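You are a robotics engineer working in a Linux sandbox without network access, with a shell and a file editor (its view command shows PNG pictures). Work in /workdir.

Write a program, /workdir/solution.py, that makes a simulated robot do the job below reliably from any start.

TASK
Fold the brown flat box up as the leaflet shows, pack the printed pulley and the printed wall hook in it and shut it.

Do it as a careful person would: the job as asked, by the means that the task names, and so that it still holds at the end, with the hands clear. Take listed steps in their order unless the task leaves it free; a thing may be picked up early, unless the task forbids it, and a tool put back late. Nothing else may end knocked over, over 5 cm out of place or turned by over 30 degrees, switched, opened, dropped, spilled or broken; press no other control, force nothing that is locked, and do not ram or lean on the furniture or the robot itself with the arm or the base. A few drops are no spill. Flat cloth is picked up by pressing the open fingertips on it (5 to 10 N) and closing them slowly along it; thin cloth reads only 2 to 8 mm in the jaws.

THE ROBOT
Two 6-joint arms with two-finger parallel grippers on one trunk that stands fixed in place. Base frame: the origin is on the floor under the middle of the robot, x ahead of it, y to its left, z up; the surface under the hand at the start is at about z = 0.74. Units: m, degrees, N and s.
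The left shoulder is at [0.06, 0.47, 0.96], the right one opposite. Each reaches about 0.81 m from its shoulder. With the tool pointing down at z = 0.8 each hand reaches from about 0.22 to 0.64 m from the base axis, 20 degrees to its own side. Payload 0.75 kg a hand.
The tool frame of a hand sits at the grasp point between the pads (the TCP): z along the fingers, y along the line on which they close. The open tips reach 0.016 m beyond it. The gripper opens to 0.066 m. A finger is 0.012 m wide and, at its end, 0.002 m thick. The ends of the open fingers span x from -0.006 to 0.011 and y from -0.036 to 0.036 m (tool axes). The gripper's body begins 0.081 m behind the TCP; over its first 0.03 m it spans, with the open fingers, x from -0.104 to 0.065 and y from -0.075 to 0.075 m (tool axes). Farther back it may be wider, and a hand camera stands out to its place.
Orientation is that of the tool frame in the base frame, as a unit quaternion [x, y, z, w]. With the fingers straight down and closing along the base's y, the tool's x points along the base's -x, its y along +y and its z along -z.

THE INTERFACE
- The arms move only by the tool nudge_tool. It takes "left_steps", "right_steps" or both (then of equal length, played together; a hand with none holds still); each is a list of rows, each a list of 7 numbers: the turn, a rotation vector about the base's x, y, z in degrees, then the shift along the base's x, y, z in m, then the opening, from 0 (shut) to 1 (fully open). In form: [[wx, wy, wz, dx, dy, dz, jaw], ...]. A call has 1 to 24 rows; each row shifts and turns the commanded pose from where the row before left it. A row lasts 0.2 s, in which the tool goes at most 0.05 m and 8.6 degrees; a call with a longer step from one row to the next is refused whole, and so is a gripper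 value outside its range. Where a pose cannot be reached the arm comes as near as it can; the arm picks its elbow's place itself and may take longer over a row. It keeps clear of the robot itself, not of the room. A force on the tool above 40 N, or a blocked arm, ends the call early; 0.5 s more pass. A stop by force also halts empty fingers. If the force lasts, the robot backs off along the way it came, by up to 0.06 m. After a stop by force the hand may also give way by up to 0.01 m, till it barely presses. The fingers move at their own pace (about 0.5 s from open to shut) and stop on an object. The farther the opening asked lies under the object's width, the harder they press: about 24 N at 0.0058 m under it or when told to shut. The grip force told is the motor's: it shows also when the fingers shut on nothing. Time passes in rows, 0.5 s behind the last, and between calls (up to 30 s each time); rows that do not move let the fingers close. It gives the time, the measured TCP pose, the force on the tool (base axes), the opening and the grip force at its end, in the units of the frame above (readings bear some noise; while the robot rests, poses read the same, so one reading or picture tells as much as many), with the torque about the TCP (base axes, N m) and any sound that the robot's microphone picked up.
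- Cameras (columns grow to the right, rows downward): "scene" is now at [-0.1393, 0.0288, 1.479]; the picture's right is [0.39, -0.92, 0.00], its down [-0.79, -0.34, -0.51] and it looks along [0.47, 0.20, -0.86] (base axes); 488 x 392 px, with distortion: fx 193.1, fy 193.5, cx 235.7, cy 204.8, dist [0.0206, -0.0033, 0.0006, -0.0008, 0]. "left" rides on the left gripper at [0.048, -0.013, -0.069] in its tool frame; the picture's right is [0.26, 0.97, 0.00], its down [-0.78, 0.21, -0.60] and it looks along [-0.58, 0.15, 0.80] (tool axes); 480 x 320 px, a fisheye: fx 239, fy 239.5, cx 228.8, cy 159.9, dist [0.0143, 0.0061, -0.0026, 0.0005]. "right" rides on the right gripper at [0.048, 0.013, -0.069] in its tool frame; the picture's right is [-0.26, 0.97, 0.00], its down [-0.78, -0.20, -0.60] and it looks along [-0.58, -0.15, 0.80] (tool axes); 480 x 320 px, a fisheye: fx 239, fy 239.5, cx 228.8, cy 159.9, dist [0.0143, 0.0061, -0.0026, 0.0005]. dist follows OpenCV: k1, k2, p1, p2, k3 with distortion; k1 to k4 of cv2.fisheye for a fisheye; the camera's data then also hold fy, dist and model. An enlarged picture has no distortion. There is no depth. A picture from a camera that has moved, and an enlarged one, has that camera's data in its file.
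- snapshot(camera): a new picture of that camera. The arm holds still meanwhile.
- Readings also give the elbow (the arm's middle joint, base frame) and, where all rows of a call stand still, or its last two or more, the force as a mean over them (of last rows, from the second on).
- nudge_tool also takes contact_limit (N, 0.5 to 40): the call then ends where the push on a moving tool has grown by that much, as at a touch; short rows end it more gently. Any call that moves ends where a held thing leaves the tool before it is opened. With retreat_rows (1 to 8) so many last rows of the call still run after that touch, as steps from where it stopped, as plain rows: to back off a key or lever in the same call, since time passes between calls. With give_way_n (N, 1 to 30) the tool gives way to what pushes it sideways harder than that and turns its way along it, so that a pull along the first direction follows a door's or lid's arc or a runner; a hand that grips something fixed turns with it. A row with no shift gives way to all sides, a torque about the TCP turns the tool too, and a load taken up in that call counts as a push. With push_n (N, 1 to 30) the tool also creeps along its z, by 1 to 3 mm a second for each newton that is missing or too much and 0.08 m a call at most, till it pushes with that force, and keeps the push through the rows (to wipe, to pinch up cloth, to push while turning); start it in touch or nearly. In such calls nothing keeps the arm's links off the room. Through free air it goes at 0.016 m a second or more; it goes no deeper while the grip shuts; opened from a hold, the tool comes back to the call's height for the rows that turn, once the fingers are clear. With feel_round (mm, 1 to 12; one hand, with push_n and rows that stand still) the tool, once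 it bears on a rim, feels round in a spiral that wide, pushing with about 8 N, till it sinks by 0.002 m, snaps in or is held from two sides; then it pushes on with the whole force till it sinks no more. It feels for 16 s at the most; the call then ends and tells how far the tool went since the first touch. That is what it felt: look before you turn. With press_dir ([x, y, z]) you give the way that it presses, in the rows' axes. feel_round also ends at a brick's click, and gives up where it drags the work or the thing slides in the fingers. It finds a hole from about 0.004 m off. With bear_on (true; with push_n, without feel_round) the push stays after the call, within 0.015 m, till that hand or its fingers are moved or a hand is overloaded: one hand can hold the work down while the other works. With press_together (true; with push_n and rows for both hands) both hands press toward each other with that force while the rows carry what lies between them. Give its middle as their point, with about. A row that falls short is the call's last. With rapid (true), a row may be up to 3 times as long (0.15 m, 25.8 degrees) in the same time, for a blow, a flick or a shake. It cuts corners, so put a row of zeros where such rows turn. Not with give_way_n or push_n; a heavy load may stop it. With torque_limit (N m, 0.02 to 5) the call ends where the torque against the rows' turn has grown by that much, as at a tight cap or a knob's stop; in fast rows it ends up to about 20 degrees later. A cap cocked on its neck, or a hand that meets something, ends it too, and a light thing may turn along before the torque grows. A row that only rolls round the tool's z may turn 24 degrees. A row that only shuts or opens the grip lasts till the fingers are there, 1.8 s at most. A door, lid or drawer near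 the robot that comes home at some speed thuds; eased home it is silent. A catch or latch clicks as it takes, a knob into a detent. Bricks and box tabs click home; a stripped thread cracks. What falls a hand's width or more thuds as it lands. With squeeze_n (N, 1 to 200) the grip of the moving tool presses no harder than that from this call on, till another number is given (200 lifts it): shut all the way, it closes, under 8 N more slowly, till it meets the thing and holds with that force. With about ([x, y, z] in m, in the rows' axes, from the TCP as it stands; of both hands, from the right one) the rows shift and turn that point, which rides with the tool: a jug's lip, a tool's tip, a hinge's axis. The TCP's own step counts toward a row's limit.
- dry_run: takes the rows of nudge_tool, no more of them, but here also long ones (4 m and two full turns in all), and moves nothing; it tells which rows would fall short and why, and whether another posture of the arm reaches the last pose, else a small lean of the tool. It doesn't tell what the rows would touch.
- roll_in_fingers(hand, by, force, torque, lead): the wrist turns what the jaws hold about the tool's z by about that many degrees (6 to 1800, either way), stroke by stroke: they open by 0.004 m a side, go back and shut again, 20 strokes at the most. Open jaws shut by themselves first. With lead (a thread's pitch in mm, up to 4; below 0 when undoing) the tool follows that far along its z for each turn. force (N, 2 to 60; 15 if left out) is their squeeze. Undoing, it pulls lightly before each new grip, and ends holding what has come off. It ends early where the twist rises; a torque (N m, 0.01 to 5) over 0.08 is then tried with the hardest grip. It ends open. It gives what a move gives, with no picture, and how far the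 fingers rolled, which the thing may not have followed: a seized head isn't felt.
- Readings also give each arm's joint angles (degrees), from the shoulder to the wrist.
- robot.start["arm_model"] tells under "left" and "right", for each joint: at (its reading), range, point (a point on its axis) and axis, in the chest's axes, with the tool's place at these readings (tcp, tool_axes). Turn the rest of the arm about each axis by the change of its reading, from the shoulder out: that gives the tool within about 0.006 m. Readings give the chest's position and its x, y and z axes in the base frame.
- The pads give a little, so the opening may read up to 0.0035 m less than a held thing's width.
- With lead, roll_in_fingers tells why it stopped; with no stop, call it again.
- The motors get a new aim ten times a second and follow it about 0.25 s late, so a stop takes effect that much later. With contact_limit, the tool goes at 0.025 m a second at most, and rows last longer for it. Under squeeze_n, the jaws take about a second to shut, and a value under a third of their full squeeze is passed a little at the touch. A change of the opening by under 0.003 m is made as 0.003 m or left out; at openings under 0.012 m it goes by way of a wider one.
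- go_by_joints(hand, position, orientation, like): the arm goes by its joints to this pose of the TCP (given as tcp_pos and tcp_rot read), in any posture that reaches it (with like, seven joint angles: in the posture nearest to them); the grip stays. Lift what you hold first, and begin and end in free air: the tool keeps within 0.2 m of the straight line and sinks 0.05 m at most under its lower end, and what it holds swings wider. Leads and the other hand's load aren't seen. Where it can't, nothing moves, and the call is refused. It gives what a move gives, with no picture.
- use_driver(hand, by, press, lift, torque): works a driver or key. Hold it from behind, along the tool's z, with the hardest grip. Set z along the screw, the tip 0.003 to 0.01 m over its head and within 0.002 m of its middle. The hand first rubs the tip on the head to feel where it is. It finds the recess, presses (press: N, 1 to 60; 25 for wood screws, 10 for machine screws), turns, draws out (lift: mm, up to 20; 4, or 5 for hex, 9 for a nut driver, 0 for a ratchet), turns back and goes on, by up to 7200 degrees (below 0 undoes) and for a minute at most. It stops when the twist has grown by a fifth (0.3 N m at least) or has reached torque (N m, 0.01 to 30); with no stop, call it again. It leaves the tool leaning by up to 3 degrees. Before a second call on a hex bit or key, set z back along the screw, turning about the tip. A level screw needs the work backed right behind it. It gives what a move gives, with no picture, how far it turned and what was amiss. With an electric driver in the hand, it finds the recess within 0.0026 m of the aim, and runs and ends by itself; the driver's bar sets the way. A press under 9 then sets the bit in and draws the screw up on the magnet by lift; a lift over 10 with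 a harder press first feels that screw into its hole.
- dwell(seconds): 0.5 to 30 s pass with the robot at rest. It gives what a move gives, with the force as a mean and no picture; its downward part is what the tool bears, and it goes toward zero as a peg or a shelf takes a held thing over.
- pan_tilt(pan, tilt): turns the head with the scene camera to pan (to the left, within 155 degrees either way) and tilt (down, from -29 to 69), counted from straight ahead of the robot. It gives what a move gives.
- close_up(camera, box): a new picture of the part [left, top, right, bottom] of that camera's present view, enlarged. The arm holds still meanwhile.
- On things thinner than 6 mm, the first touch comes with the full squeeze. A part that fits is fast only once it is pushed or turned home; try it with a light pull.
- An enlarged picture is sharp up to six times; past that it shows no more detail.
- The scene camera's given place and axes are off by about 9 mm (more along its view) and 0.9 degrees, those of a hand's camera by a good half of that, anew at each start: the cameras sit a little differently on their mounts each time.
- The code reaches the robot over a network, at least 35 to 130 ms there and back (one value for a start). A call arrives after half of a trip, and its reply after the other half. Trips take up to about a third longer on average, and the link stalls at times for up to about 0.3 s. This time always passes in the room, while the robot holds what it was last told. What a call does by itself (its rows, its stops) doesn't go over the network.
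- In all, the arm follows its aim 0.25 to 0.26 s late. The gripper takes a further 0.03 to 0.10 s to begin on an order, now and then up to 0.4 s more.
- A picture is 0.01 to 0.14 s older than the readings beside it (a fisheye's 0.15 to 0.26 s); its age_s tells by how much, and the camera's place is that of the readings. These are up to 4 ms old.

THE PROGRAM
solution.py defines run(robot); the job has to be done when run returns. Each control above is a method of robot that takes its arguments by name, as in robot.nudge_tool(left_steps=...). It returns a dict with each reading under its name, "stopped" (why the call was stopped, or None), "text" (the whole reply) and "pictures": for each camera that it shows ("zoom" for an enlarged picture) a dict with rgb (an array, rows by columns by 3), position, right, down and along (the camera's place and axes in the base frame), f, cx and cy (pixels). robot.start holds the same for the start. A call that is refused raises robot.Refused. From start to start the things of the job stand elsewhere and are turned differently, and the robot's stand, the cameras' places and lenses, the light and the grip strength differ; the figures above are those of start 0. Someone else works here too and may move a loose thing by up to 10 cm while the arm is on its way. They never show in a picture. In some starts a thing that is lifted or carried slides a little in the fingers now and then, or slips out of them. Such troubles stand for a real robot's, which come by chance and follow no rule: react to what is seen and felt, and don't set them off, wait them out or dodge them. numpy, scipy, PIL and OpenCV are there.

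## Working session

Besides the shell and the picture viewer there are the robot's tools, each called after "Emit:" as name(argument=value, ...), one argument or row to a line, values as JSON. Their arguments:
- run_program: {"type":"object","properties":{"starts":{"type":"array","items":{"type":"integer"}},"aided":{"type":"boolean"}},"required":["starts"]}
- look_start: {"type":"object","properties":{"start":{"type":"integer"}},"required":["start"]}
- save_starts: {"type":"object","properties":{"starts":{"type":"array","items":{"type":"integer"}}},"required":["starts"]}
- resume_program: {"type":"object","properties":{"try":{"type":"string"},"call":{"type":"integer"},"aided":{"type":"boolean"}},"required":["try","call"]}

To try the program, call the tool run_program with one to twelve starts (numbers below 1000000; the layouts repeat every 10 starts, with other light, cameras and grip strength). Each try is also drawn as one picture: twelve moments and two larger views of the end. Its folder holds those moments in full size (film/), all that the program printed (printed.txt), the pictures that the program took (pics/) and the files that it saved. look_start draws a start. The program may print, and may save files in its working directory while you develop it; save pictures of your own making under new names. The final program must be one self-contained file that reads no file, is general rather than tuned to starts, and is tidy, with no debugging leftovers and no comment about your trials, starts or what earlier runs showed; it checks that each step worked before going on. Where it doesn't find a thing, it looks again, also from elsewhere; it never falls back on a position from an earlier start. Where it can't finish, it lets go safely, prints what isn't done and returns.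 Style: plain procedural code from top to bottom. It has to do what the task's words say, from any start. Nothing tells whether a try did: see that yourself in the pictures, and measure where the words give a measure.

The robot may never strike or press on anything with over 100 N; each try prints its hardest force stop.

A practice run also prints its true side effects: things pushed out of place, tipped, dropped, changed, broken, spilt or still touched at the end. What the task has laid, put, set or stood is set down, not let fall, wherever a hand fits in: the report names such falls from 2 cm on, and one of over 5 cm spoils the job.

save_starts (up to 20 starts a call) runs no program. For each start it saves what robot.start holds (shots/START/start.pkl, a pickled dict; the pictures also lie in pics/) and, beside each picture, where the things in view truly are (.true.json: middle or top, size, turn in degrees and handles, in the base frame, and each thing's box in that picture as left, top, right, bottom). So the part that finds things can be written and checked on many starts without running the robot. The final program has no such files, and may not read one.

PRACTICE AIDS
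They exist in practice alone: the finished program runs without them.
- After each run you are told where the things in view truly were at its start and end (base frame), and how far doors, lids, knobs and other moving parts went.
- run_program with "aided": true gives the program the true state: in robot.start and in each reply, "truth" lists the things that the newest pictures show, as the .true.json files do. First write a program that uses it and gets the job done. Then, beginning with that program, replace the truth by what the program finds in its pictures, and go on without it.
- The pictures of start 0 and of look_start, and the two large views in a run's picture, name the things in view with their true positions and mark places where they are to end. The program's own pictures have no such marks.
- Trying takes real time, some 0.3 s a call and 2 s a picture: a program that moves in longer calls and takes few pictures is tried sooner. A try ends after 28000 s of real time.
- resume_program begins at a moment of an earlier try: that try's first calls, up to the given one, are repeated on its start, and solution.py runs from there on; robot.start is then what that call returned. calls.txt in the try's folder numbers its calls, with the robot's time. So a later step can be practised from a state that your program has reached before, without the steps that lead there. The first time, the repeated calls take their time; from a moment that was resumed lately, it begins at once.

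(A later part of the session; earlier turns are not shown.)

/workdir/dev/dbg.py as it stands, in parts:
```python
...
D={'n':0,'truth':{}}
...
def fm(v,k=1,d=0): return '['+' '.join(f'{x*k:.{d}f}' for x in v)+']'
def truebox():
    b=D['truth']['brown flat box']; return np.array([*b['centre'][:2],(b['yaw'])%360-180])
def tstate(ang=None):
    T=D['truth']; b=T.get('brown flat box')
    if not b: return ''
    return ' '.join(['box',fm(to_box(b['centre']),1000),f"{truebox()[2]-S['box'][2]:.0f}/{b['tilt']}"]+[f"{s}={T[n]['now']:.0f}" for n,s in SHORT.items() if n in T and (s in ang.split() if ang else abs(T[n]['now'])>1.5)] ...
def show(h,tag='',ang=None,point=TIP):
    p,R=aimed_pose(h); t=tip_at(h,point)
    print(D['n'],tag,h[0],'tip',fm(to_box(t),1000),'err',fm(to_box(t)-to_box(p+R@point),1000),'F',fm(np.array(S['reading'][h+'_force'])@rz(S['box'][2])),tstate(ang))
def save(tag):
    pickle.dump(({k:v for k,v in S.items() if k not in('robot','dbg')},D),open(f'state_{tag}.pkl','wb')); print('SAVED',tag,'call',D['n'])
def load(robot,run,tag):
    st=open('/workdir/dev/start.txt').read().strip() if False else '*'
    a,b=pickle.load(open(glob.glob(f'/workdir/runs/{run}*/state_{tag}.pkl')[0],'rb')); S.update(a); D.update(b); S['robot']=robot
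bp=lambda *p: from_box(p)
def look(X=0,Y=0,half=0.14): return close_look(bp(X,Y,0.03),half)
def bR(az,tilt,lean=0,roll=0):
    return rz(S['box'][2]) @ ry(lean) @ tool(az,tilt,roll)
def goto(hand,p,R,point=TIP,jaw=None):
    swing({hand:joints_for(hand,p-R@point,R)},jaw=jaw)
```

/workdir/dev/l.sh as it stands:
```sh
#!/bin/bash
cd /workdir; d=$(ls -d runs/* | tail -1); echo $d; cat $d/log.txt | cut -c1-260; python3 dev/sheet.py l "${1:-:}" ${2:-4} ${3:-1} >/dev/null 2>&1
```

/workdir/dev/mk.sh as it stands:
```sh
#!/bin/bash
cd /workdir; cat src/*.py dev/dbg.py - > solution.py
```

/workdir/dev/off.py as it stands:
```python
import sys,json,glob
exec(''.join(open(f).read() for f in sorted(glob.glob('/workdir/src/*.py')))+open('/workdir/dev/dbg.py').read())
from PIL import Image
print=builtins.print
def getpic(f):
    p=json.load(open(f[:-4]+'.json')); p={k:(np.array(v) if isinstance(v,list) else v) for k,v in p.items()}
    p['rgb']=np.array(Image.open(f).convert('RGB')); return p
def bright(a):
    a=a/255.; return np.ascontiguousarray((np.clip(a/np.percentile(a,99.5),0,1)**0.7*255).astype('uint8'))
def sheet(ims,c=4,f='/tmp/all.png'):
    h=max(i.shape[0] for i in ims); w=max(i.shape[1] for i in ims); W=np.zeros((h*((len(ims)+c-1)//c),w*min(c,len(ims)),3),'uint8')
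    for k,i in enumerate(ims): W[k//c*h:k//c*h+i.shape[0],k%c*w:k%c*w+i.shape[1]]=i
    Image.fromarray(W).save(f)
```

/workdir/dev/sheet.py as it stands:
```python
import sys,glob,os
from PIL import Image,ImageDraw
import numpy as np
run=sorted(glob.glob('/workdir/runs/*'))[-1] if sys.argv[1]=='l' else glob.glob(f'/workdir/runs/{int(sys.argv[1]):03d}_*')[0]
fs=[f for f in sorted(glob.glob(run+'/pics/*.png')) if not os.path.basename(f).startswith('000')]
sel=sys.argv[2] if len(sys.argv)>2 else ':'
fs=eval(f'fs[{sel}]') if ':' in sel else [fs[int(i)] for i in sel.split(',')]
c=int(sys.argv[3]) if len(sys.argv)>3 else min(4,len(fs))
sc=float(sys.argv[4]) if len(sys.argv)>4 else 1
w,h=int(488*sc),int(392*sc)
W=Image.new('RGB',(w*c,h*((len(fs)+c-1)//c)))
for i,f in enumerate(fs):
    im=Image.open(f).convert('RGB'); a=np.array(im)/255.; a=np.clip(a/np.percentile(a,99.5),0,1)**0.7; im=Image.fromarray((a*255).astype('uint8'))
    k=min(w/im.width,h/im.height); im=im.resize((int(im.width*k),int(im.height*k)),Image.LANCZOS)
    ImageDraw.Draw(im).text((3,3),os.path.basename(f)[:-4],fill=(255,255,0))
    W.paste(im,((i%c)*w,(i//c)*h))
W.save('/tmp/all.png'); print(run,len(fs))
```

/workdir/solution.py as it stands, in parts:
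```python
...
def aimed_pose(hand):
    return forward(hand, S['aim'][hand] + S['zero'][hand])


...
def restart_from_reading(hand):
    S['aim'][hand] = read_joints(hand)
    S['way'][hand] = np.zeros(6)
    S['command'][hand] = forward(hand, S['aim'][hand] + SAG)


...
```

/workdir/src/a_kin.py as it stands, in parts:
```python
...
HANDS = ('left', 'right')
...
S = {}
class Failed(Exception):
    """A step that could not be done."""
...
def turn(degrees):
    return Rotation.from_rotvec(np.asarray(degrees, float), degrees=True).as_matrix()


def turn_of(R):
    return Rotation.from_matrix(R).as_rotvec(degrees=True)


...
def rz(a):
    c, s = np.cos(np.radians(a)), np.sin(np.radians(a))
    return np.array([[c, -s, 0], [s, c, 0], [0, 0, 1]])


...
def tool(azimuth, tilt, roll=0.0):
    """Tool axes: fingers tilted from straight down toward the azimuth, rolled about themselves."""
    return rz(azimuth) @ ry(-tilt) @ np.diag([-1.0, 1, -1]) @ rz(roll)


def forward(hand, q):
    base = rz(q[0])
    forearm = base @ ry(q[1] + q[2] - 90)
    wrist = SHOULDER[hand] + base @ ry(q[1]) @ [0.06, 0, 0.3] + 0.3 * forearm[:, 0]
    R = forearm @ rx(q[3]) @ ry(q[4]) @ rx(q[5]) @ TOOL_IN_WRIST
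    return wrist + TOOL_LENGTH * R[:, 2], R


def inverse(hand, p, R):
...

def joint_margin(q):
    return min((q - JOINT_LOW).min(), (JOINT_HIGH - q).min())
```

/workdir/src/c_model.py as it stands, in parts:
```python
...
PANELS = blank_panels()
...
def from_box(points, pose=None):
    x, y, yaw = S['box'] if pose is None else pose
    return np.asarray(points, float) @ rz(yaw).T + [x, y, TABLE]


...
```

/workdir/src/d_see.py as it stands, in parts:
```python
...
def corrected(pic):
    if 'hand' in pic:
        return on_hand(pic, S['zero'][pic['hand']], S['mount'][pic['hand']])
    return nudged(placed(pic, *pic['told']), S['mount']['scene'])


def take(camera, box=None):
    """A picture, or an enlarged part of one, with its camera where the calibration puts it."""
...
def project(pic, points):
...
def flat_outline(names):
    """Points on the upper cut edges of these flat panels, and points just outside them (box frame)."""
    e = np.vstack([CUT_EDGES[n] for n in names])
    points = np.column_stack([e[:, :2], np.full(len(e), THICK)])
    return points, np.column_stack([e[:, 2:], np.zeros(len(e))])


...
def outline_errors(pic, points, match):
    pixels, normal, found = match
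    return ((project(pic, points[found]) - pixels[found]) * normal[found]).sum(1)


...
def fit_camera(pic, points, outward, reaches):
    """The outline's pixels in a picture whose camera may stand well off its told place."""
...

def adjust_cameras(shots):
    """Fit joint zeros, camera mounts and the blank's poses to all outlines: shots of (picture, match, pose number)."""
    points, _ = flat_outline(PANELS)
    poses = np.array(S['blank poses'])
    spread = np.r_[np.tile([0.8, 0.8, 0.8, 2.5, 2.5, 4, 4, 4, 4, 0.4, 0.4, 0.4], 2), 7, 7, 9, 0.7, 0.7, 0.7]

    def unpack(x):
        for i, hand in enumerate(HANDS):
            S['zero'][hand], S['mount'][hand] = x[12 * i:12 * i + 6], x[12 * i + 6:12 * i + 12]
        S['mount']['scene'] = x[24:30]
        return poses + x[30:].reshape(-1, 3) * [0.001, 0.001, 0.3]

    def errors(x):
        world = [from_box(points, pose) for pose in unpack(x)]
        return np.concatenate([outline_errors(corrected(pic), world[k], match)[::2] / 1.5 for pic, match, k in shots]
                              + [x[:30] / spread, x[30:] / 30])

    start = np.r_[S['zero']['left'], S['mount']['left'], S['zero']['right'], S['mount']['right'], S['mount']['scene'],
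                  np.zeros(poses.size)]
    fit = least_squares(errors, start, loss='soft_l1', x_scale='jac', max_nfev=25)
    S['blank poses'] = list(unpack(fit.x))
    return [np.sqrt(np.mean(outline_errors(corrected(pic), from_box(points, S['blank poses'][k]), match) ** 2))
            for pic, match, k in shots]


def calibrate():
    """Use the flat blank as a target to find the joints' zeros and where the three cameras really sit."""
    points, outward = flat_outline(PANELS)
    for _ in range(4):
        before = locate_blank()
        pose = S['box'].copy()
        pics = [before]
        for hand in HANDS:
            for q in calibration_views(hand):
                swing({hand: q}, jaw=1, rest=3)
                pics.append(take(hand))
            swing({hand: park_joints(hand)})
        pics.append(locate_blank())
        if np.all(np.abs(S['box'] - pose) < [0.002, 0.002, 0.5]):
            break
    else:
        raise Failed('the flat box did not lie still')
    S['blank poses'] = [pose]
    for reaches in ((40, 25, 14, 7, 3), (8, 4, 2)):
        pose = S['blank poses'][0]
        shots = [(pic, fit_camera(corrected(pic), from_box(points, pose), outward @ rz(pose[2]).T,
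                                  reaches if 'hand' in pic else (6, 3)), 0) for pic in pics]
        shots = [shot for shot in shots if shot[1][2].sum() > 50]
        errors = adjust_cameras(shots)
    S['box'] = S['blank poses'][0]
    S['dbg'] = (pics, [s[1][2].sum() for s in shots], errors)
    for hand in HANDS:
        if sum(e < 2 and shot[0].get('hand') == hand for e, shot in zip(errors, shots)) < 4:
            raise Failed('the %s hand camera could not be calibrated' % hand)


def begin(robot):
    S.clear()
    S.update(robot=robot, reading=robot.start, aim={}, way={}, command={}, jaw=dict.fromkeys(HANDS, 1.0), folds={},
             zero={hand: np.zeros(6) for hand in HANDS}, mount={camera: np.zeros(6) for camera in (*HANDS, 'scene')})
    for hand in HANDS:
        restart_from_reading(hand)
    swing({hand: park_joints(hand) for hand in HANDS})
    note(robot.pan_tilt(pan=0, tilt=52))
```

```bash
cd /workdir; python3 - <<'EOF'
s=open('src/a_kin.py').read()
s=s.replace('''def joint_margin(q):''','''def leverage(hand, q, point=np.zeros(3)):
    """How a point of the tool moves with each joint (m per radian), one row for each joint."""
    def place(q):
        p, R = forward(hand, q)
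        return p + R @ point

    return np.array([place(q + step) - place(q) for step in 0.001 * np.eye(6)]) / np.radians(0.001)


def joint_margin(q):''')
open('src/a_kin.py','w').write(s)
EOF
cat > src/b_move.py <<'EOF'
# ---------------------------------------------------------------- moving the arms

# Each joint sticks within a band around its command (degrees), sags under the arm's weight and yields to
# a load (degrees per N m). The commands lead by that much.
BAND = np.array([0.13, 1.08, 0.39, 0.14, 0.18, 0.16])
SAG = np.array([0, 2.2, 1.2, 2.0, 0.4, 0])
YIELD = np.array([0.35, 0.41, 0.23, 1.4, 0.6, 1.4])
OPENING = 0.066
TIP = np.array([0.0025, 0.0, 0.015])


def note(reply):
    if 'clock' in reply:
        S['reading'] = reply
    return reply


def read_pose(hand):
    r = S['reading']
    return np.array(r[hand + '_tcp_pos']), Rotation.from_quat(r[hand + '_tcp_rot']).as_matrix()


def read_joints(hand):
    return inverse(hand, *read_pose(hand))


def true_pose(hand):
    return forward(hand, read_joints(hand) + S['zero'][hand])


def gap(hand):
    return S['reading'][hand + '_finger_gap']


def command_for(hand, q, way):
    return forward(hand, q + SAG * leverage(hand, q)[:, 2] + [0, -0.24, 0, 0, 0, 0] + BAND * way)


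def hold_joints(hand, q):
    """Make these joint angles the place from which the next move is reckoned."""
    S['aim'][hand], S['goal'][hand] = q, (*forward(hand, q + S['zero'][hand]), np.zeros(3))


def learn_command(hand, gain=0.2):
    """After a move through free air, the readings tell where the command really stands."""
    p, R = S['command'][hand]
    p1, R1 = command_for(hand, read_joints(hand), S['way'][hand])
    S['command'][hand] = (p + gain * (p1 - p), turn(gain * turn_of(R1 @ R.T)) @ R)


def joints_for(hand, p, R, point=np.zeros(3)):
    return inverse(hand, p - R @ point, R) - S['zero'][hand]


def play(tracks, rest=0, **options):
    """Run {hand: [(joints, opening), ...]}; returns the text of the replies. Raises Failed at a force stop."""
    length = max(len(t) for t in tracks.values()) + rest
    rows = {hand: [] for hand in tracks}
    for i in range(length):
        steps = {}
        for hand, track in tracks.items():
            q, opening = track[min(i, len(track) - 1)]
            S['way'][hand] = np.clip(S['way'][hand] + (q - S['aim'][hand]) / 0.1, -1, 1)
            p, R = command_for(hand, q, S['way'][hand])
            p0, R0 = S['command'][hand]
            steps[hand] = np.r_[turn_of(R @ R0.T), p - p0]
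            S['aim'][hand], S['command'][hand], S['opening'][hand] = q, (p, R), opening
        n = 1 + int(max(max(np.linalg.norm(s[:3]) / 8.55, np.linalg.norm(s[3:]) / 0.0499) for s in steps.values()))
        for hand, step in steps.items():
            rows[hand] += [[float(v) for v in (*(step / n), np.clip(S['opening'][hand] / OPENING, 0, 1))]] * n
    text = ''
    for i in range(0, len(next(iter(rows.values()))), 24):
        reply = note(S['robot'].nudge_tool(**{hand + '_steps': r[i:i + 24] for hand, r in rows.items()}, **options))
        text += reply['text']
        if reply['stopped']:
            for hand in tracks:
                S['command'][hand], S['way'][hand] = read_pose(hand), np.zeros(6)
                hold_joints(hand, read_joints(hand))
            raise Failed('a move was stopped: ' + str(reply['stopped']))
    return text


def swing(targets, opening=None, rest=2):
    """Move through free air by the joints: {hand: joints}."""
    tracks = {}
    for hand, q in targets.items():
        q0 = S['aim'][hand]
        (p0, R0), (p1, R1) = forward(hand, q0), forward(hand, q)
        n = 1 + int(max(np.linalg.norm(p1 - p0) / 0.035, np.linalg.norm(turn_of(R1 @ R0.T)) / 7.5, np.abs(q - q0).max() / 9))
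        tracks[hand] = [(q0 + (q - q0) * (i + 1) / n, S['opening'][hand] if opening is None else opening) for i in range(n)]
    play(tracks, rest=rest)
    for hand, q in targets.items():
        learn_command(hand)
        hold_joints(hand, q)


def way(p=None, R=None, opening=None, push=(0, 0, 0), speed=0.01):
    """A waypoint: the place of a point of the tool, the tool's axes, the opening and the force to push with."""
    return dict(p=p, R=R, opening=opening, push=np.asarray(push, float), speed=speed)


def line_track(hand, ways, point=TIP):
    """Straight lines of a point of the tool through the waypoints; what they leave out stays as it was."""
    p0, R0, push0 = S['goal'][hand]
    p0, opening0, track = p0 + R0 @ point, S['opening'][hand], []
    for w in ways:
        p, R, opening = (old if w[key] is None else w[key] for key, old in (('p', p0), ('R', R0), ('opening', opening0)))
        spun = turn_of(R @ R0.T)
        travel = np.linalg.norm(p - p0) + 0.002 * np.linalg.norm(w['push'] - push0)
        n = 1 + int(max(travel, 0.0015 * np.linalg.norm(spun), 0.5 * abs(opening - opening0)) / w['speed'])
        for t in np.arange(1, n + 1) / n:
            q = joints_for(hand, p0 + t * (p - p0), turn(t * spun) @ R0, point)
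            if joint_margin(q) < -1.5:
                raise Failed('a place is out of the %s arm\'s reach' % hand)
            track.append((q + YIELD * (leverage(hand, q, point) @ (push0 + t * (w['push'] - push0))), opening0 + t * (opening - opening0)))
        p0, R0, opening0, push0 = p, R, opening, w['push']
    S['goal'][hand] = (p0 - R0 @ point, R0, push0)
    return track


def line(hand, ways, point=TIP, rest=0, **options):
    return play({hand: line_track(hand, ways, point)}, rest=rest, **options)


def tip_at(hand, point=TIP):
    p, R = true_pose(hand)
    return p + R @ point


def park_joints(hand):
    side = 1 if hand == 'left' else -1
    return inverse(hand, np.array([0.40, 0.40 * side, 1.02]), tool(0, 10))


EOF
python3 - <<'EOF'
s=open('/workdir/src/d_see.py').read()
s=s.replace("swing({hand: q}, jaw=1, rest=3)","swing({hand: q}, OPENING, rest=3)")
s=s.replace("""aim={}, way={}, command={}, jaw=dict.fromkeys(HANDS, 1.0), folds={},""","""aim={}, goal={}, way={}, command={}, opening=dict.fromkeys(HANDS, OPENING), folds={},""")
s=s.replace("""        restart_from_reading(hand)
    swing""","""        S['way'][hand] = np.array([0, 0.3, 0, 0, 0, 0])
        S['command'][hand] = command_for(hand, read_joints(hand), S['way'][hand])
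        hold_joints(hand, read_joints(hand))
    swing""")
s=s.replace("""    S['dbg'] = (pics, [s[1][2].sum() for s in shots], errors)\n""","""    S['dbg'] = (pics, [s[1][2].sum() for s in shots], errors)\n    for hand in HANDS:\n        hold_joints(hand, S['aim'][hand])\n""")
open('/workdir/src/d_see.py','w').write(s)
s=open('/workdir/dev/dbg.py').read()
s=s.replace("p,R=aimed_pose(h);","p,R,_=S['goal'][h];")
s=s.replace("""def goto(hand,p,R,point=TIP,jaw=None):
    swing({hand:joints_for(hand,p-R@point,R)},jaw=jaw)""","""def goto(hand,p,R,point=TIP,opening=None):
    swing({hand:joints_for(hand,p,R,point)},opening)""")
open('/workdir/dev/dbg.py','w').write(s)
EOF
cat > dev/t5.py <<'EOF'
exec(open('/workdir/dev/off.py').read())
pics=pickle.load(open('/workdir/runs/011_start6/pics.pkl','rb'))
pics=pics[0] if isinstance(pics,tuple) else pics
ims=[]
for h in HANDS:
    P=[p for p in pics if p.get('hand')==h]
    mx=np.median([p['rgb'] for p in P],axis=0)
    ims.append(cv2.resize(bright(mx)[60:200,120:370],None,fx=3,fy=3,interpolation=cv2.INTER_CUBIC))
    ims.append(cv2.resize(bright(P[1]['rgb'])[60:200,120:370],None,fx=3,fy=3,interpolation=cv2.INTER_CUBIC))
sheet(ims,2)
EOF
python3 dev/t5.py
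```

```text
(no output)
```

View /tmp/all.png

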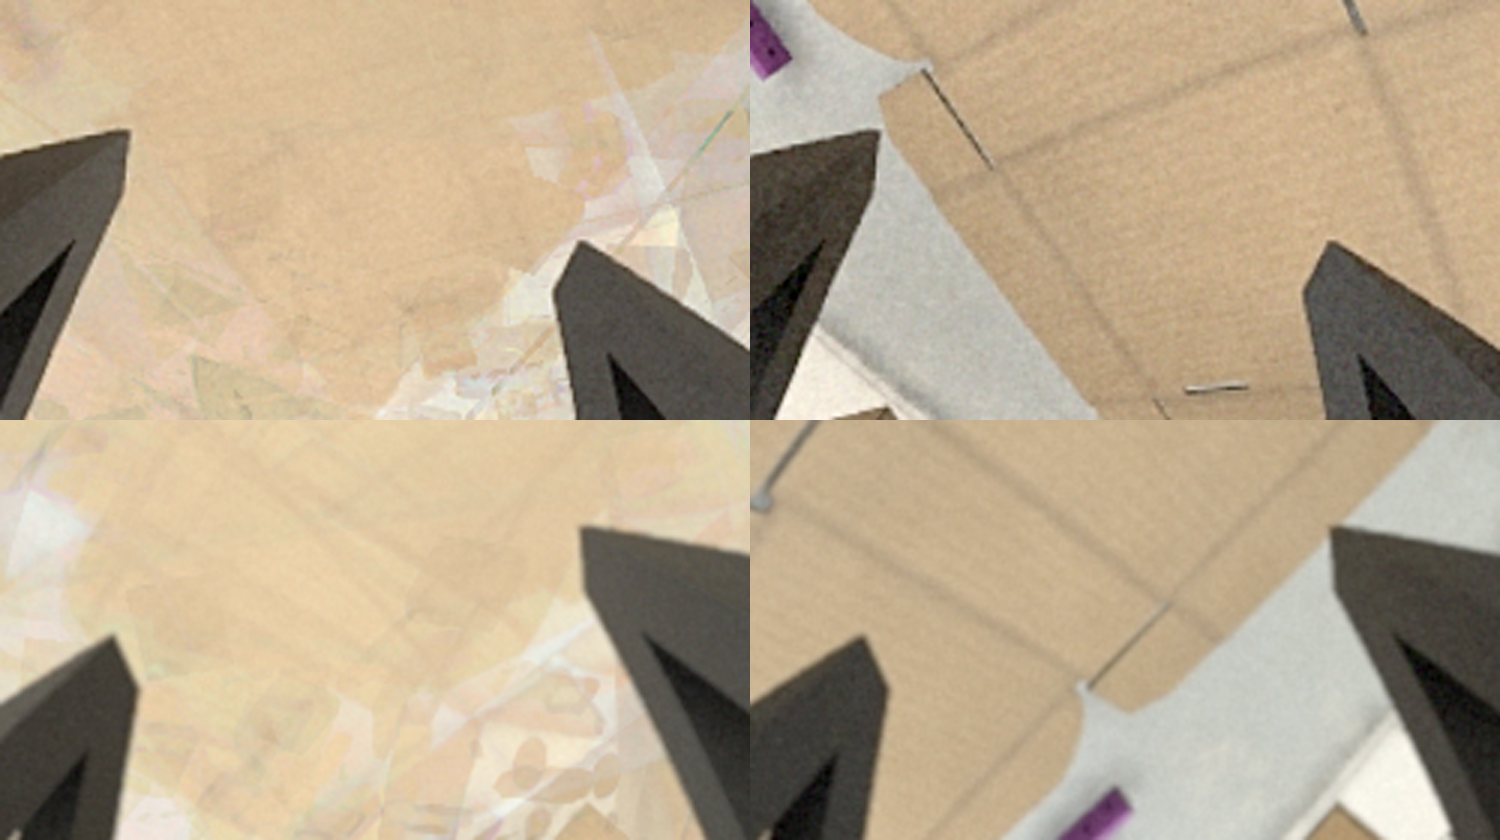

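```bash
cd /workdir; python3 - <<'EOF'
s=open('/workdir/src/d_see.py').read()
s=s.replace('''def adjust_cameras(shots):
    """Fit joint zeros, camera mounts and the blank's poses to all outlines: shots of (picture, match, pose number)."""
    points, _ = flat_outline(PANELS)
    poses = np.array(S['blank poses'])
''','''def fingertip_pixels(pics):
    """The corners of the two open fingertips in a hand's pictures: the tops of what stays dark in all of them."""
    grey = np.median([pic['rgb'].mean(2) for pic in pics], axis=0).astype('float32')
    grey = cv2.resize(grey, None, fx=4, fy=4, interpolation=cv2.INTER_CUBIC)
    dark = cv2.morphologyEx((grey < 0.6 * np.median(grey[:400])).astype('uint8'), cv2.MORPH_OPEN, np.ones((3, 3)))
    _, labels = cv2.connectedComponents(dark)
    pixels = []
    for s, middle in zip((-1, 1), project(pics[0], finger_points(pics[0], [0.005, 0.042, -0.01]))):
        v, u = np.nonzero(labels == labels[int(4 * middle[1]), int(4 * middle[0])])
        top = np.argmin(v + 0.5 * s * u)
        pixels.append([(u[top] + 0.5) / 4 - 0.5, (v[top] + 0.5) / 4 - 0.5])
    return np.array(pixels)


def finger_points(pic, point):
    """A point of one open finger and its twin on the other, where they were when the picture was taken."""
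    p, R = forward(pic['hand'], inverse(pic['hand'], *pic['read']) + S['zero'][pic['hand']])
    return p + (np.array([[1, -1, 1], [1, 1, 1]]) * point) @ R.T


def adjust_cameras(shots, tips):
    """Fit joint zeros, camera mounts and the blank's pose to the outlines and fingertips that the pictures show."""
    points, _ = flat_outline(PANELS)
    pose = S['box'].copy()
''')
s=s.replace('''        return poses + x[30:].reshape(-1, 3) * [0.001, 0.001, 0.3]

    def errors(x):
        world = [from_box(points, pose) for pose in unpack(x)]
        return np.concatenate([outline_errors(corrected(pic), world[k], match)[::2] / 1.5 for pic, match, k in shots]
                              + [x[:30] / spread, x[30:] / 30])

    start = np.r_[S['zero']['left'], S['mount']['left'], S['zero']['right'], S['mount']['right'], S['mount']['scene'],
                  np.zeros(poses.size)]
    fit = least_squares(errors, start, loss='soft_l1', x_scale='jac', max_nfev=25)
    S['blank poses'] = list(unpack(fit.x))
    return [np.sqrt(np.mean(outline_errors(corrected(pic), from_box(points, S['blank poses'][k]), match) ** 2))
            for pic, match, k in shots]
''','''        S['box'] = pose + x[30:] * [0.001, 0.001, 0.3]

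    def errors(x):
        unpack(x)
        return np.concatenate([outline_errors(corrected(pic), from_box(points), match)[::2] / 1.5 for pic, match in shots]
                              + [(project(corrected(pic), finger_points(pic, TIP_CORNER)) - pixels).ravel() / 0.8 for pic, pixels in tips]
                              + [x[:30] / spread, x[30:] / 30])

    start = np.r_[S['zero']['left'], S['mount']['left'], S['zero']['right'], S['mount']['right'], S['mount']['scene'], 0, 0, 0]
    unpack(least_squares(errors, start, loss='soft_l1', x_scale='jac', max_nfev=25).x)
    return [np.sqrt(np.mean(outline_errors(corrected(pic), from_box(points), match) ** 2)) for pic, match in shots]
''')
s=s.replace('''    S['blank poses'] = [pose]
    for reaches in ((40, 25, 14, 7, 3), (8, 4, 2)):
        pose = S['blank poses'][0]
        shots = [(pic, fit_camera(corrected(pic), from_box(points, pose), outward @ rz(pose[2]).T,
                                  reaches if 'hand' in pic else (6, 3)), 0) for pic in pics]
        shots = [shot for shot in shots if shot[1][2].sum() > 50]
        errors = adjust_cameras(shots)
    S['box'] = S['blank poses'][0]
''','''    seen = [[pic for pic in pics if pic.get('hand') == hand] for hand in HANDS]
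    tips = [(own[0], fingertip_pixels(own)) for own in seen]
    for reaches in ((40, 25, 14, 7, 3), (8, 4, 2)):
        shots = [(pic, fit_camera(corrected(pic), from_box(points), outward @ rz(S['box'][2]).T,
                                  reaches if 'hand' in pic else (6, 3))) for pic in pics]
        shots = [shot for shot in shots if shot[1][2].sum() > 50]
        errors = adjust_cameras(shots, tips)
''')
s=s.replace("S['dbg'] = (pics, [s[1][2].sum() for s in shots], errors)","S['dbg'] = (pics, tips, errors)")
open('/workdir/src/d_see.py','w').write(s)
s=open('/workdir/src/b_move.py').read()
s=s.replace("TIP = np.array([0.0025, 0.0, 0.015])\n","TIP = np.array([0.0025, 0.0, 0.015])\nTIP_CORNER = np.array([0.008, 0.033, 0.015])\n")
open('/workdir/src/b_move.py','w').write(s)
EOF
cat > dev/t5.py <<'EOF'
exec(open('/workdir/dev/off.py').read())
for run in ('011_start6','011_start13'):
  load(None,run,'cal')
  pics=pickle.load(open(f'/workdir/runs/{run}/pics.pkl','rb'))
  pics=pics[0] if isinstance(pics,tuple) else pics
  for h in HANDS:
    P=[corrected(p) for p in pics if p.get('hand')==h]
    px=fingertip_pixels(P); pr=project(P[0],finger_points(P[0],TIP_CORNER))
    f=least_squares(lambda x:(project(P[0],finger_points(P[0],[x[0],x[3],x[2]])+x[1]*forward(h,inverse(h,*P[0]['read'])+S['zero'][h])[1][:,1])-px).ravel() if 0 else (project(P[0],finger_points(P[0],[x[0],0.033,x[2]])+x[1]*forward(h,inverse(h,*P[0]['read'])+S['zero'][h])[1][:,1])-px).ravel(),[0.008,0,0.015])
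    print(run,h,px.ravel(),(pr-px).ravel(),f.x*1000,f.fun,S['mount'][h])
# nominal from saved starts
out=[]
for k in range(10):
    st=pickle.load(open(f'/workdir/shots/{k}/start.pkl','rb')); S['reading']=st; S['zero']={h:np.zeros(6) for h in HANDS}
    for h in HANDS:
        p=dict(st['pictures'][h],hand=h,read=read_pose(h))
        for kk in ('position','right','down','along'): p[kk]=np.array(p[kk])
        px=fingertip_pixels([p])
        f=least_squares(lambda x:(project(p,finger_points(p,[x[0],0.033,x[2]])+x[1]*p['read'][1][:,1])-px).ravel(),[0.008,0,0.015])
        print(k,h,fm(f.x,1000,1),fm(f.fun,1,1))
        if abs(f.fun).max()<3: out.append(f.x*1000)
print(len(out),np.mean(out,0),np.std(out,0))
EOF
python3 dev/t5.py
```

```text
011_start6 left [161.875 102.875 312.625 140.125] [ 1.6024  0.1799  0.7951 -1.4559] [ 7.9692 -0.5469 14.2578] [-0.145   0.7271  0.2188 -0.7985] [ 2.3399 -5.8072 -2.4936 -0.6911  0.0297  0.0258]
011_start6 right [157.375 131.625 313.375  95.375] [0.292  2.6893 1.4374 2.1456] [ 8.5805 -0.1836 16.1915] [ 0.0675  0.2424 -0.0442 -0.2287] [ 0.4707 -3.268  -0.8349  0.1316 -0.0011  0.0109]
011_start13 left [147.625  84.625 318.875 127.625] [4.975  1.72   1.5817 0.0799] [ 8.6911 -1.5564 13.5371] [-0.0982  0.5257  0.172  -0.5673] [-6.6682 -0.0877  4.6845  0.0971 -0.096   0.0163]
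011_start13 right [134.125 122.875 289.125  80.875] [0.1448 3.5085 2.6052 5.518 ] [ 9.2718 -0.3175 16.9259] [-0.3187 -1.0015  0.1829  0.9191] [-4.9503  4.8304  0.3518 -0.0837 -1.0212  0.0071]
0 left [-43470291.0 -59797704.9 173164018.3] [-10.3 -48.8 10.3 48.8]
0 right [28.4 8.7 60.9] [19.7 59.8 -10.3 -59.7]
1 left [-94042282.1 -198918503.7 314481794.0] [-78.5 -51.9 78.5 51.9]
1 right [-157.9 155.6 823.1] [10.9 52.8 -10.0 -53.1]
2 left [6.6 0.5 20.5] [-0.1 0.5 0.1 -0.5]
2 right [29.8 -2.6 -0.1] [19.6 49.9 -7.8 -45.2]
3 left [12.2 3.1 12.9] [-0.0 0.2 0.1 -0.2]
3 right [13.8 1.9 13.0] [0.0 0.1 -0.0 -0.1]
4 left [-77810685.0 -221981484.7 341399597.2] [-76.1 -36.4 76.1 36.4]
4 right [-37392104.4 44027827.3 152132771.1] [1.1 49.6 -1.1 -49.6]
5 left [34.7 -13.4 27.3] [8.3 -61.9 -21.3 61.1]
5 right [30.7 5.3 9.0] [-16.3 -44.9 6.6 43.5]
6 left [-113697643.7 -239619642.6 385500939.1] [-81.1 -51.8 81.1 51.8]
6 right [7.6 3.7 16.3] [-0.0 -0.0 0.0 0.0]
7 left [6.7 0.8 8.7] [-0.1 0.4 0.1 -0.5]
7 right [16.5 4.6 88.7] [20.9 68.0 -12.9 -67.4]
8 left [16.6 -2.3 13.4] [0.2 -1.3 -0.4 1.4]
8 right [9.3 45.1 122.2] [-8.8 -36.8 5.6 38.0]
9 left [12.3 1.4 16.9] [-0.2 0.9 0.3 -0.9]
9 right [32.1 7.9 2.3] [-15.8 -42.6 5.8 41.6]
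7 [10.8231  1.3173 14.5185] [3.6127 1.8081 3.4662]
```

```bash
cd /workdir; sed -i 's/TIP_CORNER = np.array(\[0.008, 0.033, 0.015\])/TIP_CORNER = np.array([0.0085, 0.033, 0.015])/' src/b_move.py; dev/mk.sh <<'EOF'
def run(robot):
    begin(robot); calibrate()
    print({k:fm(v,1,1) for k,v in S['zero'].items()},{k:fm(v,1,1) for k,v in S['mount'].items()},S['box'],fm(S['dbg'][2],1,1)); print(tstate()); save('cal')
    h='right'; s=-1; Y=0.0; L=0.0475
    P=np.array([0.008,0,0.015]); DOWN=np.array([0,0,-1.])
    def pose(X,z,rho,g,F=0,sp=0.006):
        R=bR(90,8,-s*rho)
        return way(bp(s*X,Y,z)-R@[0,s*g/2,0],R,g,F*DOWN,sp)
    def sh(tag):
        show(h,tag+' gap %.1f/%.0fN'%(gap(h)*1000,S['reading'][h+'_grasp_force']),point=np.array([0.008,s*gap(h)/2,0.015]))
    X0=0.0815-0.0135+0.002
    w=pose(X0,0.05,-3,0.066); goto(h,w['p'],w['R'],P,0.066)
    line(h,[pose(X0,0.015,-3,0.066)],P,rest=2); sh('hover')
    line(h,[pose(X0,0.003,-3,0.066)],P,rest=2); sh('touch')
    line(h,[pose(X0,0.003,-3,0.066,5)],P,rest=2); sh('press')
    take(h)
    line(h,[pose(X0+0.005,0.003,-3,0.055,5)],P,rest=3); sh('close')
    take(h)
    for rho,g in ((2,0.055),(7,0.055),(15,0.054),(25,0.052),(35,0.051),(45,0.048)):
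        line(h,[pose(X0+0.005,0.003,rho,g,5)],P,rest=2); sh('rho%d'%rho)
        if rho in (7,45): take(h)
    look()
    save('r45')
    for rho,g in ((40,0.040),(30,0.033),(20,0.024),(10,0.014),(0,0.004),(15,0.004),(30,0.004),(30,0.03),(0,0.06)):
        line(h,[pose(0.078,0.003,rho,g,3)],P,rest=2); sh('rho%d'%rho)
        if rho in (20,0): take(h)
    for t in (2,20):
        note(robot.dwell(seconds=t)); sh('dwell')
    look()
EOF
```

```text
(no output)
```

Emit:
run_program(
  starts=[6],
  aided=true,
)

```text
start 6: the program crashed; ended at 85 s after 52 calls; force stops 0; side effects: print box is still touched; picture: runs/016_start6/film.png
truly, at the start (base frame, m): brown flat box middle [0.434, 0.014, 0.741], turned 170.0 degrees; printed pulley middle [0.653, 0.134, 0.749], turned 99.0 degrees; brown flat box inside top [0.434, 0.012, 0.743], turned 170.0 degrees; printed wall hook middle [0.566, -0.216, 0.749], turned -100.0 degrees; brown flat box lid middle [0.4, -0.18, 0.741], turned to 0.0 degrees (shut 90.0, open 0.0); brown flat box lid flap middle [0.384, -0.269, 0.741], turned to 0.0 degrees (shut 90.0, open 0.0); brown flat box right lid wing middle [0.306, -0.166, 0.741], turned to 0.0 degrees (shut 90.0, open 0.0); planet gear middle [0.385, 0.695, 0.752], turned 101.0 degrees; brown flat box left lid wing middle [0.494, -0.199, 0.741], turned to 0.0 degrees (shut 90.0, open 0.0); brown flat box back wall middle [0.417, -0.086, 0.741], turned to -0.0 degrees (shut 90.0, open 0.0); planet gear middle [0.41, 0.772, 0.752], turned 112.0 degrees; brown flat box right back ear middle [0.313, -0.067, 0.741], turned to 0.0 degrees (shut 90.0, open 0.0); brown flat box left back ear middle [0.521, -0.103, 0.741], turned to 0.0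 degrees (shut 90.0, open 0.0); sun gear middle [0.385, 0.535, 0.769], turned -83.0 degrees; brown flat box right side middle [0.33, 0.032, 0.741], turned to -0.0 degrees (shut 90.0, open 0.0); ring gear middle [0.56, 0.715, 0.748], turned -90.0 degrees
truly, at the end (base frame, m): brown flat box middle [0.431, 0.016, 0.741], turned 170.0 degrees; printed pulley middle [0.653, 0.134, 0.749], turned 99.0 degrees; brown flat box inside top [0.431, 0.015, 0.743], turned 170.0 degrees; printed wall hook middle [0.566, -0.216, 0.749], turned -100.0 degrees; brown flat box right side middle [0.327, 0.034, 0.742], turned to 1.2 degrees (shut 90.0, open 0.0); brown flat box right front ear middle [0.345, 0.135, 0.742], turned to 0.0 degrees (shut 90.0, open 0.0); brown flat box right back ear middle [0.31, -0.064, 0.742], turned to 0.1 degrees (shut 90.0, open 0.0); brown flat box front wall middle [0.448, 0.116, 0.742], turned to 0.0 degrees (shut 90.0, open 0.0); brown flat box back wall middle [0.414, -0.083, 0.742], turned to 0.1 degrees (shut 90.0, open 0.0); brown flat box wall top middle [0.453, 0.143, 0.742], turned to -0.0 degrees (shut 90.0, open 0.0); brown flat box inner wall middle [0.458, 0.169, 0.742], turned to -0.0 degrees (shut 90.0, open 0.0); brown flat box left side middle [0.535, -0.002, 0.742], turned to -0.0 degrees (shut 90.0, open 0.0); brown flat box right lid wing middle [0.303, -0.164, 0.742], turned to 0.0 degrees (shut 90.0, open 0.0); brown flat box left front ear middle [0.553, 0.099, 0.742], turned to -0.0 degrees (shut 90.0, open 0.0); brown flat box lid middle [0.398, -0.177, 0.742], turned to -0.1 degrees (shut 90.0, open 0.0); brown flat box left back ear middle [0.518, -0.101, 0.742], turned to 0.1 degrees (shut 90.0, open 0.0)
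truly, parts that move: brown flat box lid turns from 90 (shut) to 0 (open) degrees: 0 at the start, -0.1 to 0 on the way, -0.1 at the end; brown flat box lid flap turns from 90 (shut) to 0 (open) degrees: 0 at the start, 0 to 0 on the way, 0 at the end; brown flat box right lid wing turns from 90 (shut) to 0 (open) degrees: 0 at the start, 0 to 0 on the way, 0 at the end; brown flat box left lid wing turns from 90 (shut) to 0 (open) degrees: 0 at the start, 0 to 0 on the way, 0 at the end; brown flat box back wall turns from 90 (shut) to 0 (open) degrees: -0 at the start, -0 to 0.1 on the way, 0.1 at the end; brown flat box right back ear turns from 90 (shut) to 0 (open) degrees: 0 at the start, 0 to 0.1 on the way, 0.1 at the end; brown flat box left back ear turns from 90 (shut) to 0 (open) degrees: 0 at the start, 0 to 0.1 on the way, 0.1 at the end; brown flat box right side turns from 90 (shut) to 0 (open) degrees: -0 at the start, -0 to 3.2 on the way, 1.2 at the end
Traceback (most recent call last):
  File "solution.py", line 670, in run
    line(h,[pose(X0+0.005,0.003,rho,g,5)],P,rest=2); sh('rho%d'%rho)
    ~~~~^^^^^^^^^^^^^^^^^^^^^^^^^^^^^^^^^^^^^^^^^^^
  File "solution.py", line 218, in line
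    return play({hand: line_track(hand, ways, point)}, rest=rest, **options)
                       ~~~~~~~~~~^^^^^^^^^^^^^^^^^^^
  File "solution.py", line 210, in line_track
    raise Failed('a place is out of the %s arm\'s reach' % hand)
<run_path>.Failed: a place is out of the right arm's reach
```

```bash
cd /workdir; dev/l.sh -9: 3
```

```text
runs/016_start6
{'left': '[-0.6 0.1 0.2 1.4 -0.0 0.7]', 'right': '[0.3 -0.3 0.6 -1.3 0.4 -0.9]'} {'left': '[2.9 -5.2 -1.9 -0.6 -0.0 -0.2]', 'right': '[0.3 -3.1 -1.4 0.1 0.0 -0.0]', 'scene': '[5.2 9.5 18.7 1.5 0.7 0.9]'} [  0.4314   0.0123 -10.3256] [0.2 0.3 0.3 0.3 0.3 0.2 0.
box [2 2 1] 0/0
SAVED cal call 40
42 hover gap 66.0/0N r tip [-71 -0 14] err [-1 -0 -1] F [0 2 5] box [2 2 1] 0/0
43 touch gap 66.0/0N r tip [-71 -1 6] err [-1 -1 3] F [-1 -5 14] box [2 2 1] 0/0
44 press gap 66.0/0N r tip [-71 -0 6] err [-1 -0 3] F [-4 -12 19] box [2 2 1] 0/0
46 close gap 57.0/4N r tip [-78 0 5] err [-4 0 2] F [-3 -3 21] box [-2 2 1] 1/0
48 rho2 gap 55.2/0N r tip [-77 1 5] err [-2 1 2] F [-11 -23 17] box [-1 4 1] 0/0 sN=3
49 rho7 gap 53.9/0N r tip [-77 1 5] err [-2 1 2] F [-10 -22 15] box [-1 4 1] 0/0
51 rho15 gap 53.6/0N r tip [-77 2 5] err [-2 2 2] F [-12 -21 16] box [-1 4 1] 0/0
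52 rho25 gap 53.3/0N r tip [-77 2 6] err [-2 2 3] F [-6 -7 16] box [-1 4 1] 0/0
```

View /tmp/all.png

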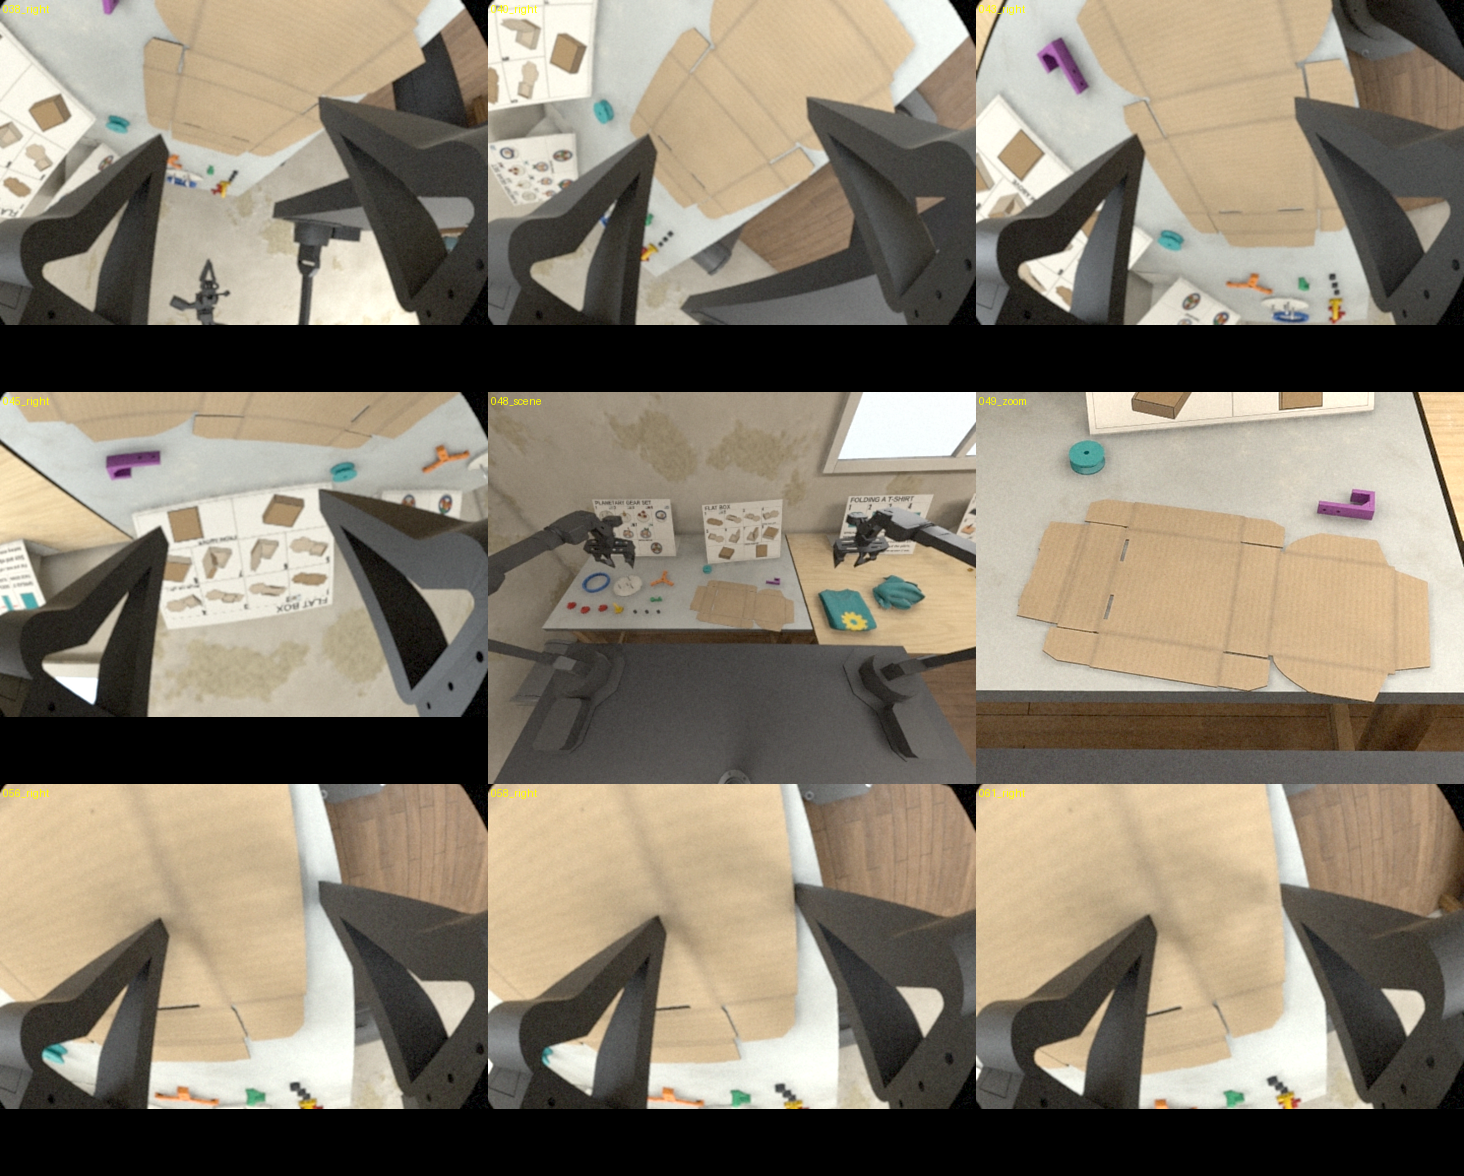

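```bash
cd /workdir; dev/mk.sh <<'EOF'
def run(robot):
    load(robot,'016_start6','cal')
    h='right'; s=-1; Y=0.0; L=0.0475
    P=np.array([0.0025,0,0.016]); DOWN=np.array([0,0,-1.])
    def pose(X,z,rho,g,F=0,sp=0.006):
        R=bR(90,0,-s*rho)
        return way(bp(s*X,Y,z)-R@[0,s*g/2,0],R,g,F*DOWN,sp)
    def sh(tag):
        show(h,tag+' gap %.1f/%.0fN'%(gap(h)*1000,S['reading'][h+'_grasp_force']),point=np.array([0.0025,s*gap(h)/2,0.016]))
    X0=0.0815-0.0135+0.002-0.004
    w=pose(X0,0.05,-3,0.066); goto(h,w['p'],w['R'],P,0.066)
    line(h,[pose(X0,0.015,-3,0.066),pose(X0,0.004,-3,0.066),pose(X0,0.004,-2.5,0.066,10)],P,rest=2); sh('press')
    line(h,[pose(X0+0.007,0.004,-2.5,0.052,10)],P,rest=3); sh('close')
    take(h)
    for rho,g in ((-1,0.049),(1,0.049),(3,0.049),(7,0.049),(15,0.049)):
        line(h,[pose(X0+0.007,0.004,rho,g,10)],P,rest=1); sh('rho%d'%rho)
    take(h)
    if D['truth']['right side']['now']<8:
        line(h,[pose(X0+0.007,0.004,0,0.049,8),way(bp(-0.11,Y,0.004),push=8*DOWN)],P,rest=1); sh('drag')
        line(h,[way(bp(-0.145,Y,0.004),push=8*DOWN)],P,rest=1); sh('drag')
        line(h,[way(bp(-0.145,Y,0.05))],P,rest=1); sh('up')
        swing({h:park_joints(h)})
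        look(0,-0.05,0.22); print(truebox()); save('over')
EOF
```

```text
(no output)
```

Emit:
resume_program(
  try="016_start6",
  call=40,
  aided=true,
)

```text
start 6: the program ran to its end; ended at 79 s after 10 calls; force stops 0; side effects: print box is still touched; print box right side is still touched; picture: runs/017_start6/film.png
truly, at the start (base frame, m): brown flat box middle [0.434, 0.014, 0.741], turned 170.0 degrees; printed pulley middle [0.653, 0.134, 0.749], turned 99.0 degrees; brown flat box inside top [0.434, 0.012, 0.743], turned 170.0 degrees; printed wall hook middle [0.566, -0.216, 0.749], turned -100.0 degrees; brown flat box lid middle [0.4, -0.18, 0.741], turned to 0.0 degrees (shut 90.0, open 0.0); brown flat box lid flap middle [0.384, -0.269, 0.741], turned to 0.0 degrees (shut 90.0, open 0.0); brown flat box right lid wing middle [0.306, -0.166, 0.741], turned to 0.0 degrees (shut 90.0, open 0.0); planet gear middle [0.385, 0.695, 0.752], turned 101.0 degrees; brown flat box left lid wing middle [0.494, -0.199, 0.741], turned to 0.0 degrees (shut 90.0, open 0.0); brown flat box back wall middle [0.417, -0.086, 0.741], turned to -0.0 degrees (shut 90.0, open 0.0); planet gear middle [0.41, 0.772, 0.752], turned 112.0 degrees; brown flat box right back ear middle [0.313, -0.067, 0.741], turned to 0.0 degrees (shut 90.0, open 0.0); brown flat box left back ear middle [0.521, -0.103, 0.741], turned to 0.0 degrees (shut 90.0, open 0.0); sun gear middle [0.385, 0.535, 0.769], turned -83.0 degrees; brown flat box right side middle [0.33, 0.032, 0.741], turned to -0.0 degrees (shut 90.0, open 0.0); ring gear middle [0.56, 0.715, 0.748], turned -90.0 degrees
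truly, at the end (base frame, m): brown flat box middle [0.434, 0.014, 0.741], turned 170.0 degrees; printed pulley middle [0.653, 0.134, 0.749], turned 99.0 degrees; brown flat box inside top [0.434, 0.013, 0.743], turned 170.0 degrees; printed wall hook middle [0.566, -0.216, 0.749], turned -100.0 degrees; brown flat box right side middle [0.332, 0.033, 0.75], turned to 20.4 degrees (shut 90.0, open 0.0); brown flat box right front ear middle [0.35, 0.133, 0.75], turned to 0.2 degrees (shut 90.0, open 0.0); brown flat box right back ear middle [0.314, -0.066, 0.75], turned to 0.8 degrees (shut 90.0, open 0.0); brown flat box front wall middle [0.452, 0.114, 0.742], turned to 0.2 degrees (shut 90.0, open 0.0); brown flat box back wall middle [0.417, -0.085, 0.741], turned to 0.1 degrees (shut 90.0, open 0.0); brown flat box wall top middle [0.457, 0.141, 0.742], turned to -0.0 degrees (shut 90.0, open 0.0); brown flat box inner wall middle [0.461, 0.167, 0.742], turned to 0.0 degrees (shut 90.0, open 0.0); brown flat box right lid wing middle [0.305, -0.165, 0.742], turned to 0.0 degrees (shut 90.0, open 0.0); brown flat box left side middle [0.538, -0.004, 0.742], turned to 0.2 degrees (shut 90.0, open 0.0); brown flat box lid middle [0.4, -0.179, 0.742], turned to -0.1 degrees (shut 90.0, open 0.0); brown flat box left front ear middle [0.556, 0.097, 0.742], turned to -0.0 degrees (shut 90.0, open 0.0); brown flat box left back ear middle [0.52, -0.103, 0.742], turned to 0.0 degrees (shut 90.0, open 0.0)
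truly, parts that move: brown flat box lid turns from 90 (shut) to 0 (open) degrees: 0 at the start, -0.1 to 0 on the way, -0.1 at the end; brown flat box lid flap turns from 90 (shut) to 0 (open) degrees: 0 at the start, 0 to 0 on the way, 0 at the end; brown flat box right lid wing turns from 90 (shut) to 0 (open) degrees: 0 at the start, 0 to 0 on the way, 0 at the end; brown flat box left lid wing turns from 90 (shut) to 0 (open) degrees: 0 at the start, 0 to 0 on the way, 0 at the end; brown flat box back wall turns from 90 (shut) to 0 (open) degrees: -0 at the start, -0 to 0.1 on the way, 0.1 at the end; brown flat box right back ear turns from 90 (shut) to 0 (open) degrees: 0 at the start, 0 to 0.8 on the way, 0.8 at the end; brown flat box left back ear turns from 90 (shut) to 0 (open) degrees: 0 at the start, 0 to 0 on the way, 0 at the end; brown flat box right side turns from 90 (shut) to 0 (open) degrees: -0 at the start, -0 to 20.4 on the way, 20.4 at the end
```

```bash
cd /workdir; dev/l.sh 1: 3
```

```text
runs/017_start6
42 press gap 65.7/0N r tip [-67 -1 4] err [-1 -1 -0] F [-5 -13 22] box [2 2 1] 0/0
43 close gap 57.3/13N r tip [-72 -0 4] err [-2 -0 -0] F [-2 -2 20] box [1 2 1] 0/0
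45 rho-1 gap 54.6/13N r tip [-75 -0 4] err [-5 -0 -0] F [-8 -12 24] box [2 2 1] 0/0 sN=2
46 rho1 gap 54.6/13N r tip [-75 -0 4] err [-5 -0 -0] F [-14 -27 23] box [2 2 1] 0/0 sN=4
47 rho3 gap 54.2/13N r tip [-75 -0 4] err [-4 -0 -0] F [-11 -23 23] box [2 2 1] 0/0 sN=7
48 rho7 gap 54.2/13N r tip [-75 -0 4] err [-4 -0 0] F [-13 -28 22] box [2 2 1] 0/0 sN=11
49 rho15 gap 53.6/11N r tip [-74 1 4] err [-4 1 1] F [-15 -26 23] box [2 2 1] 0/0 sN=20
```

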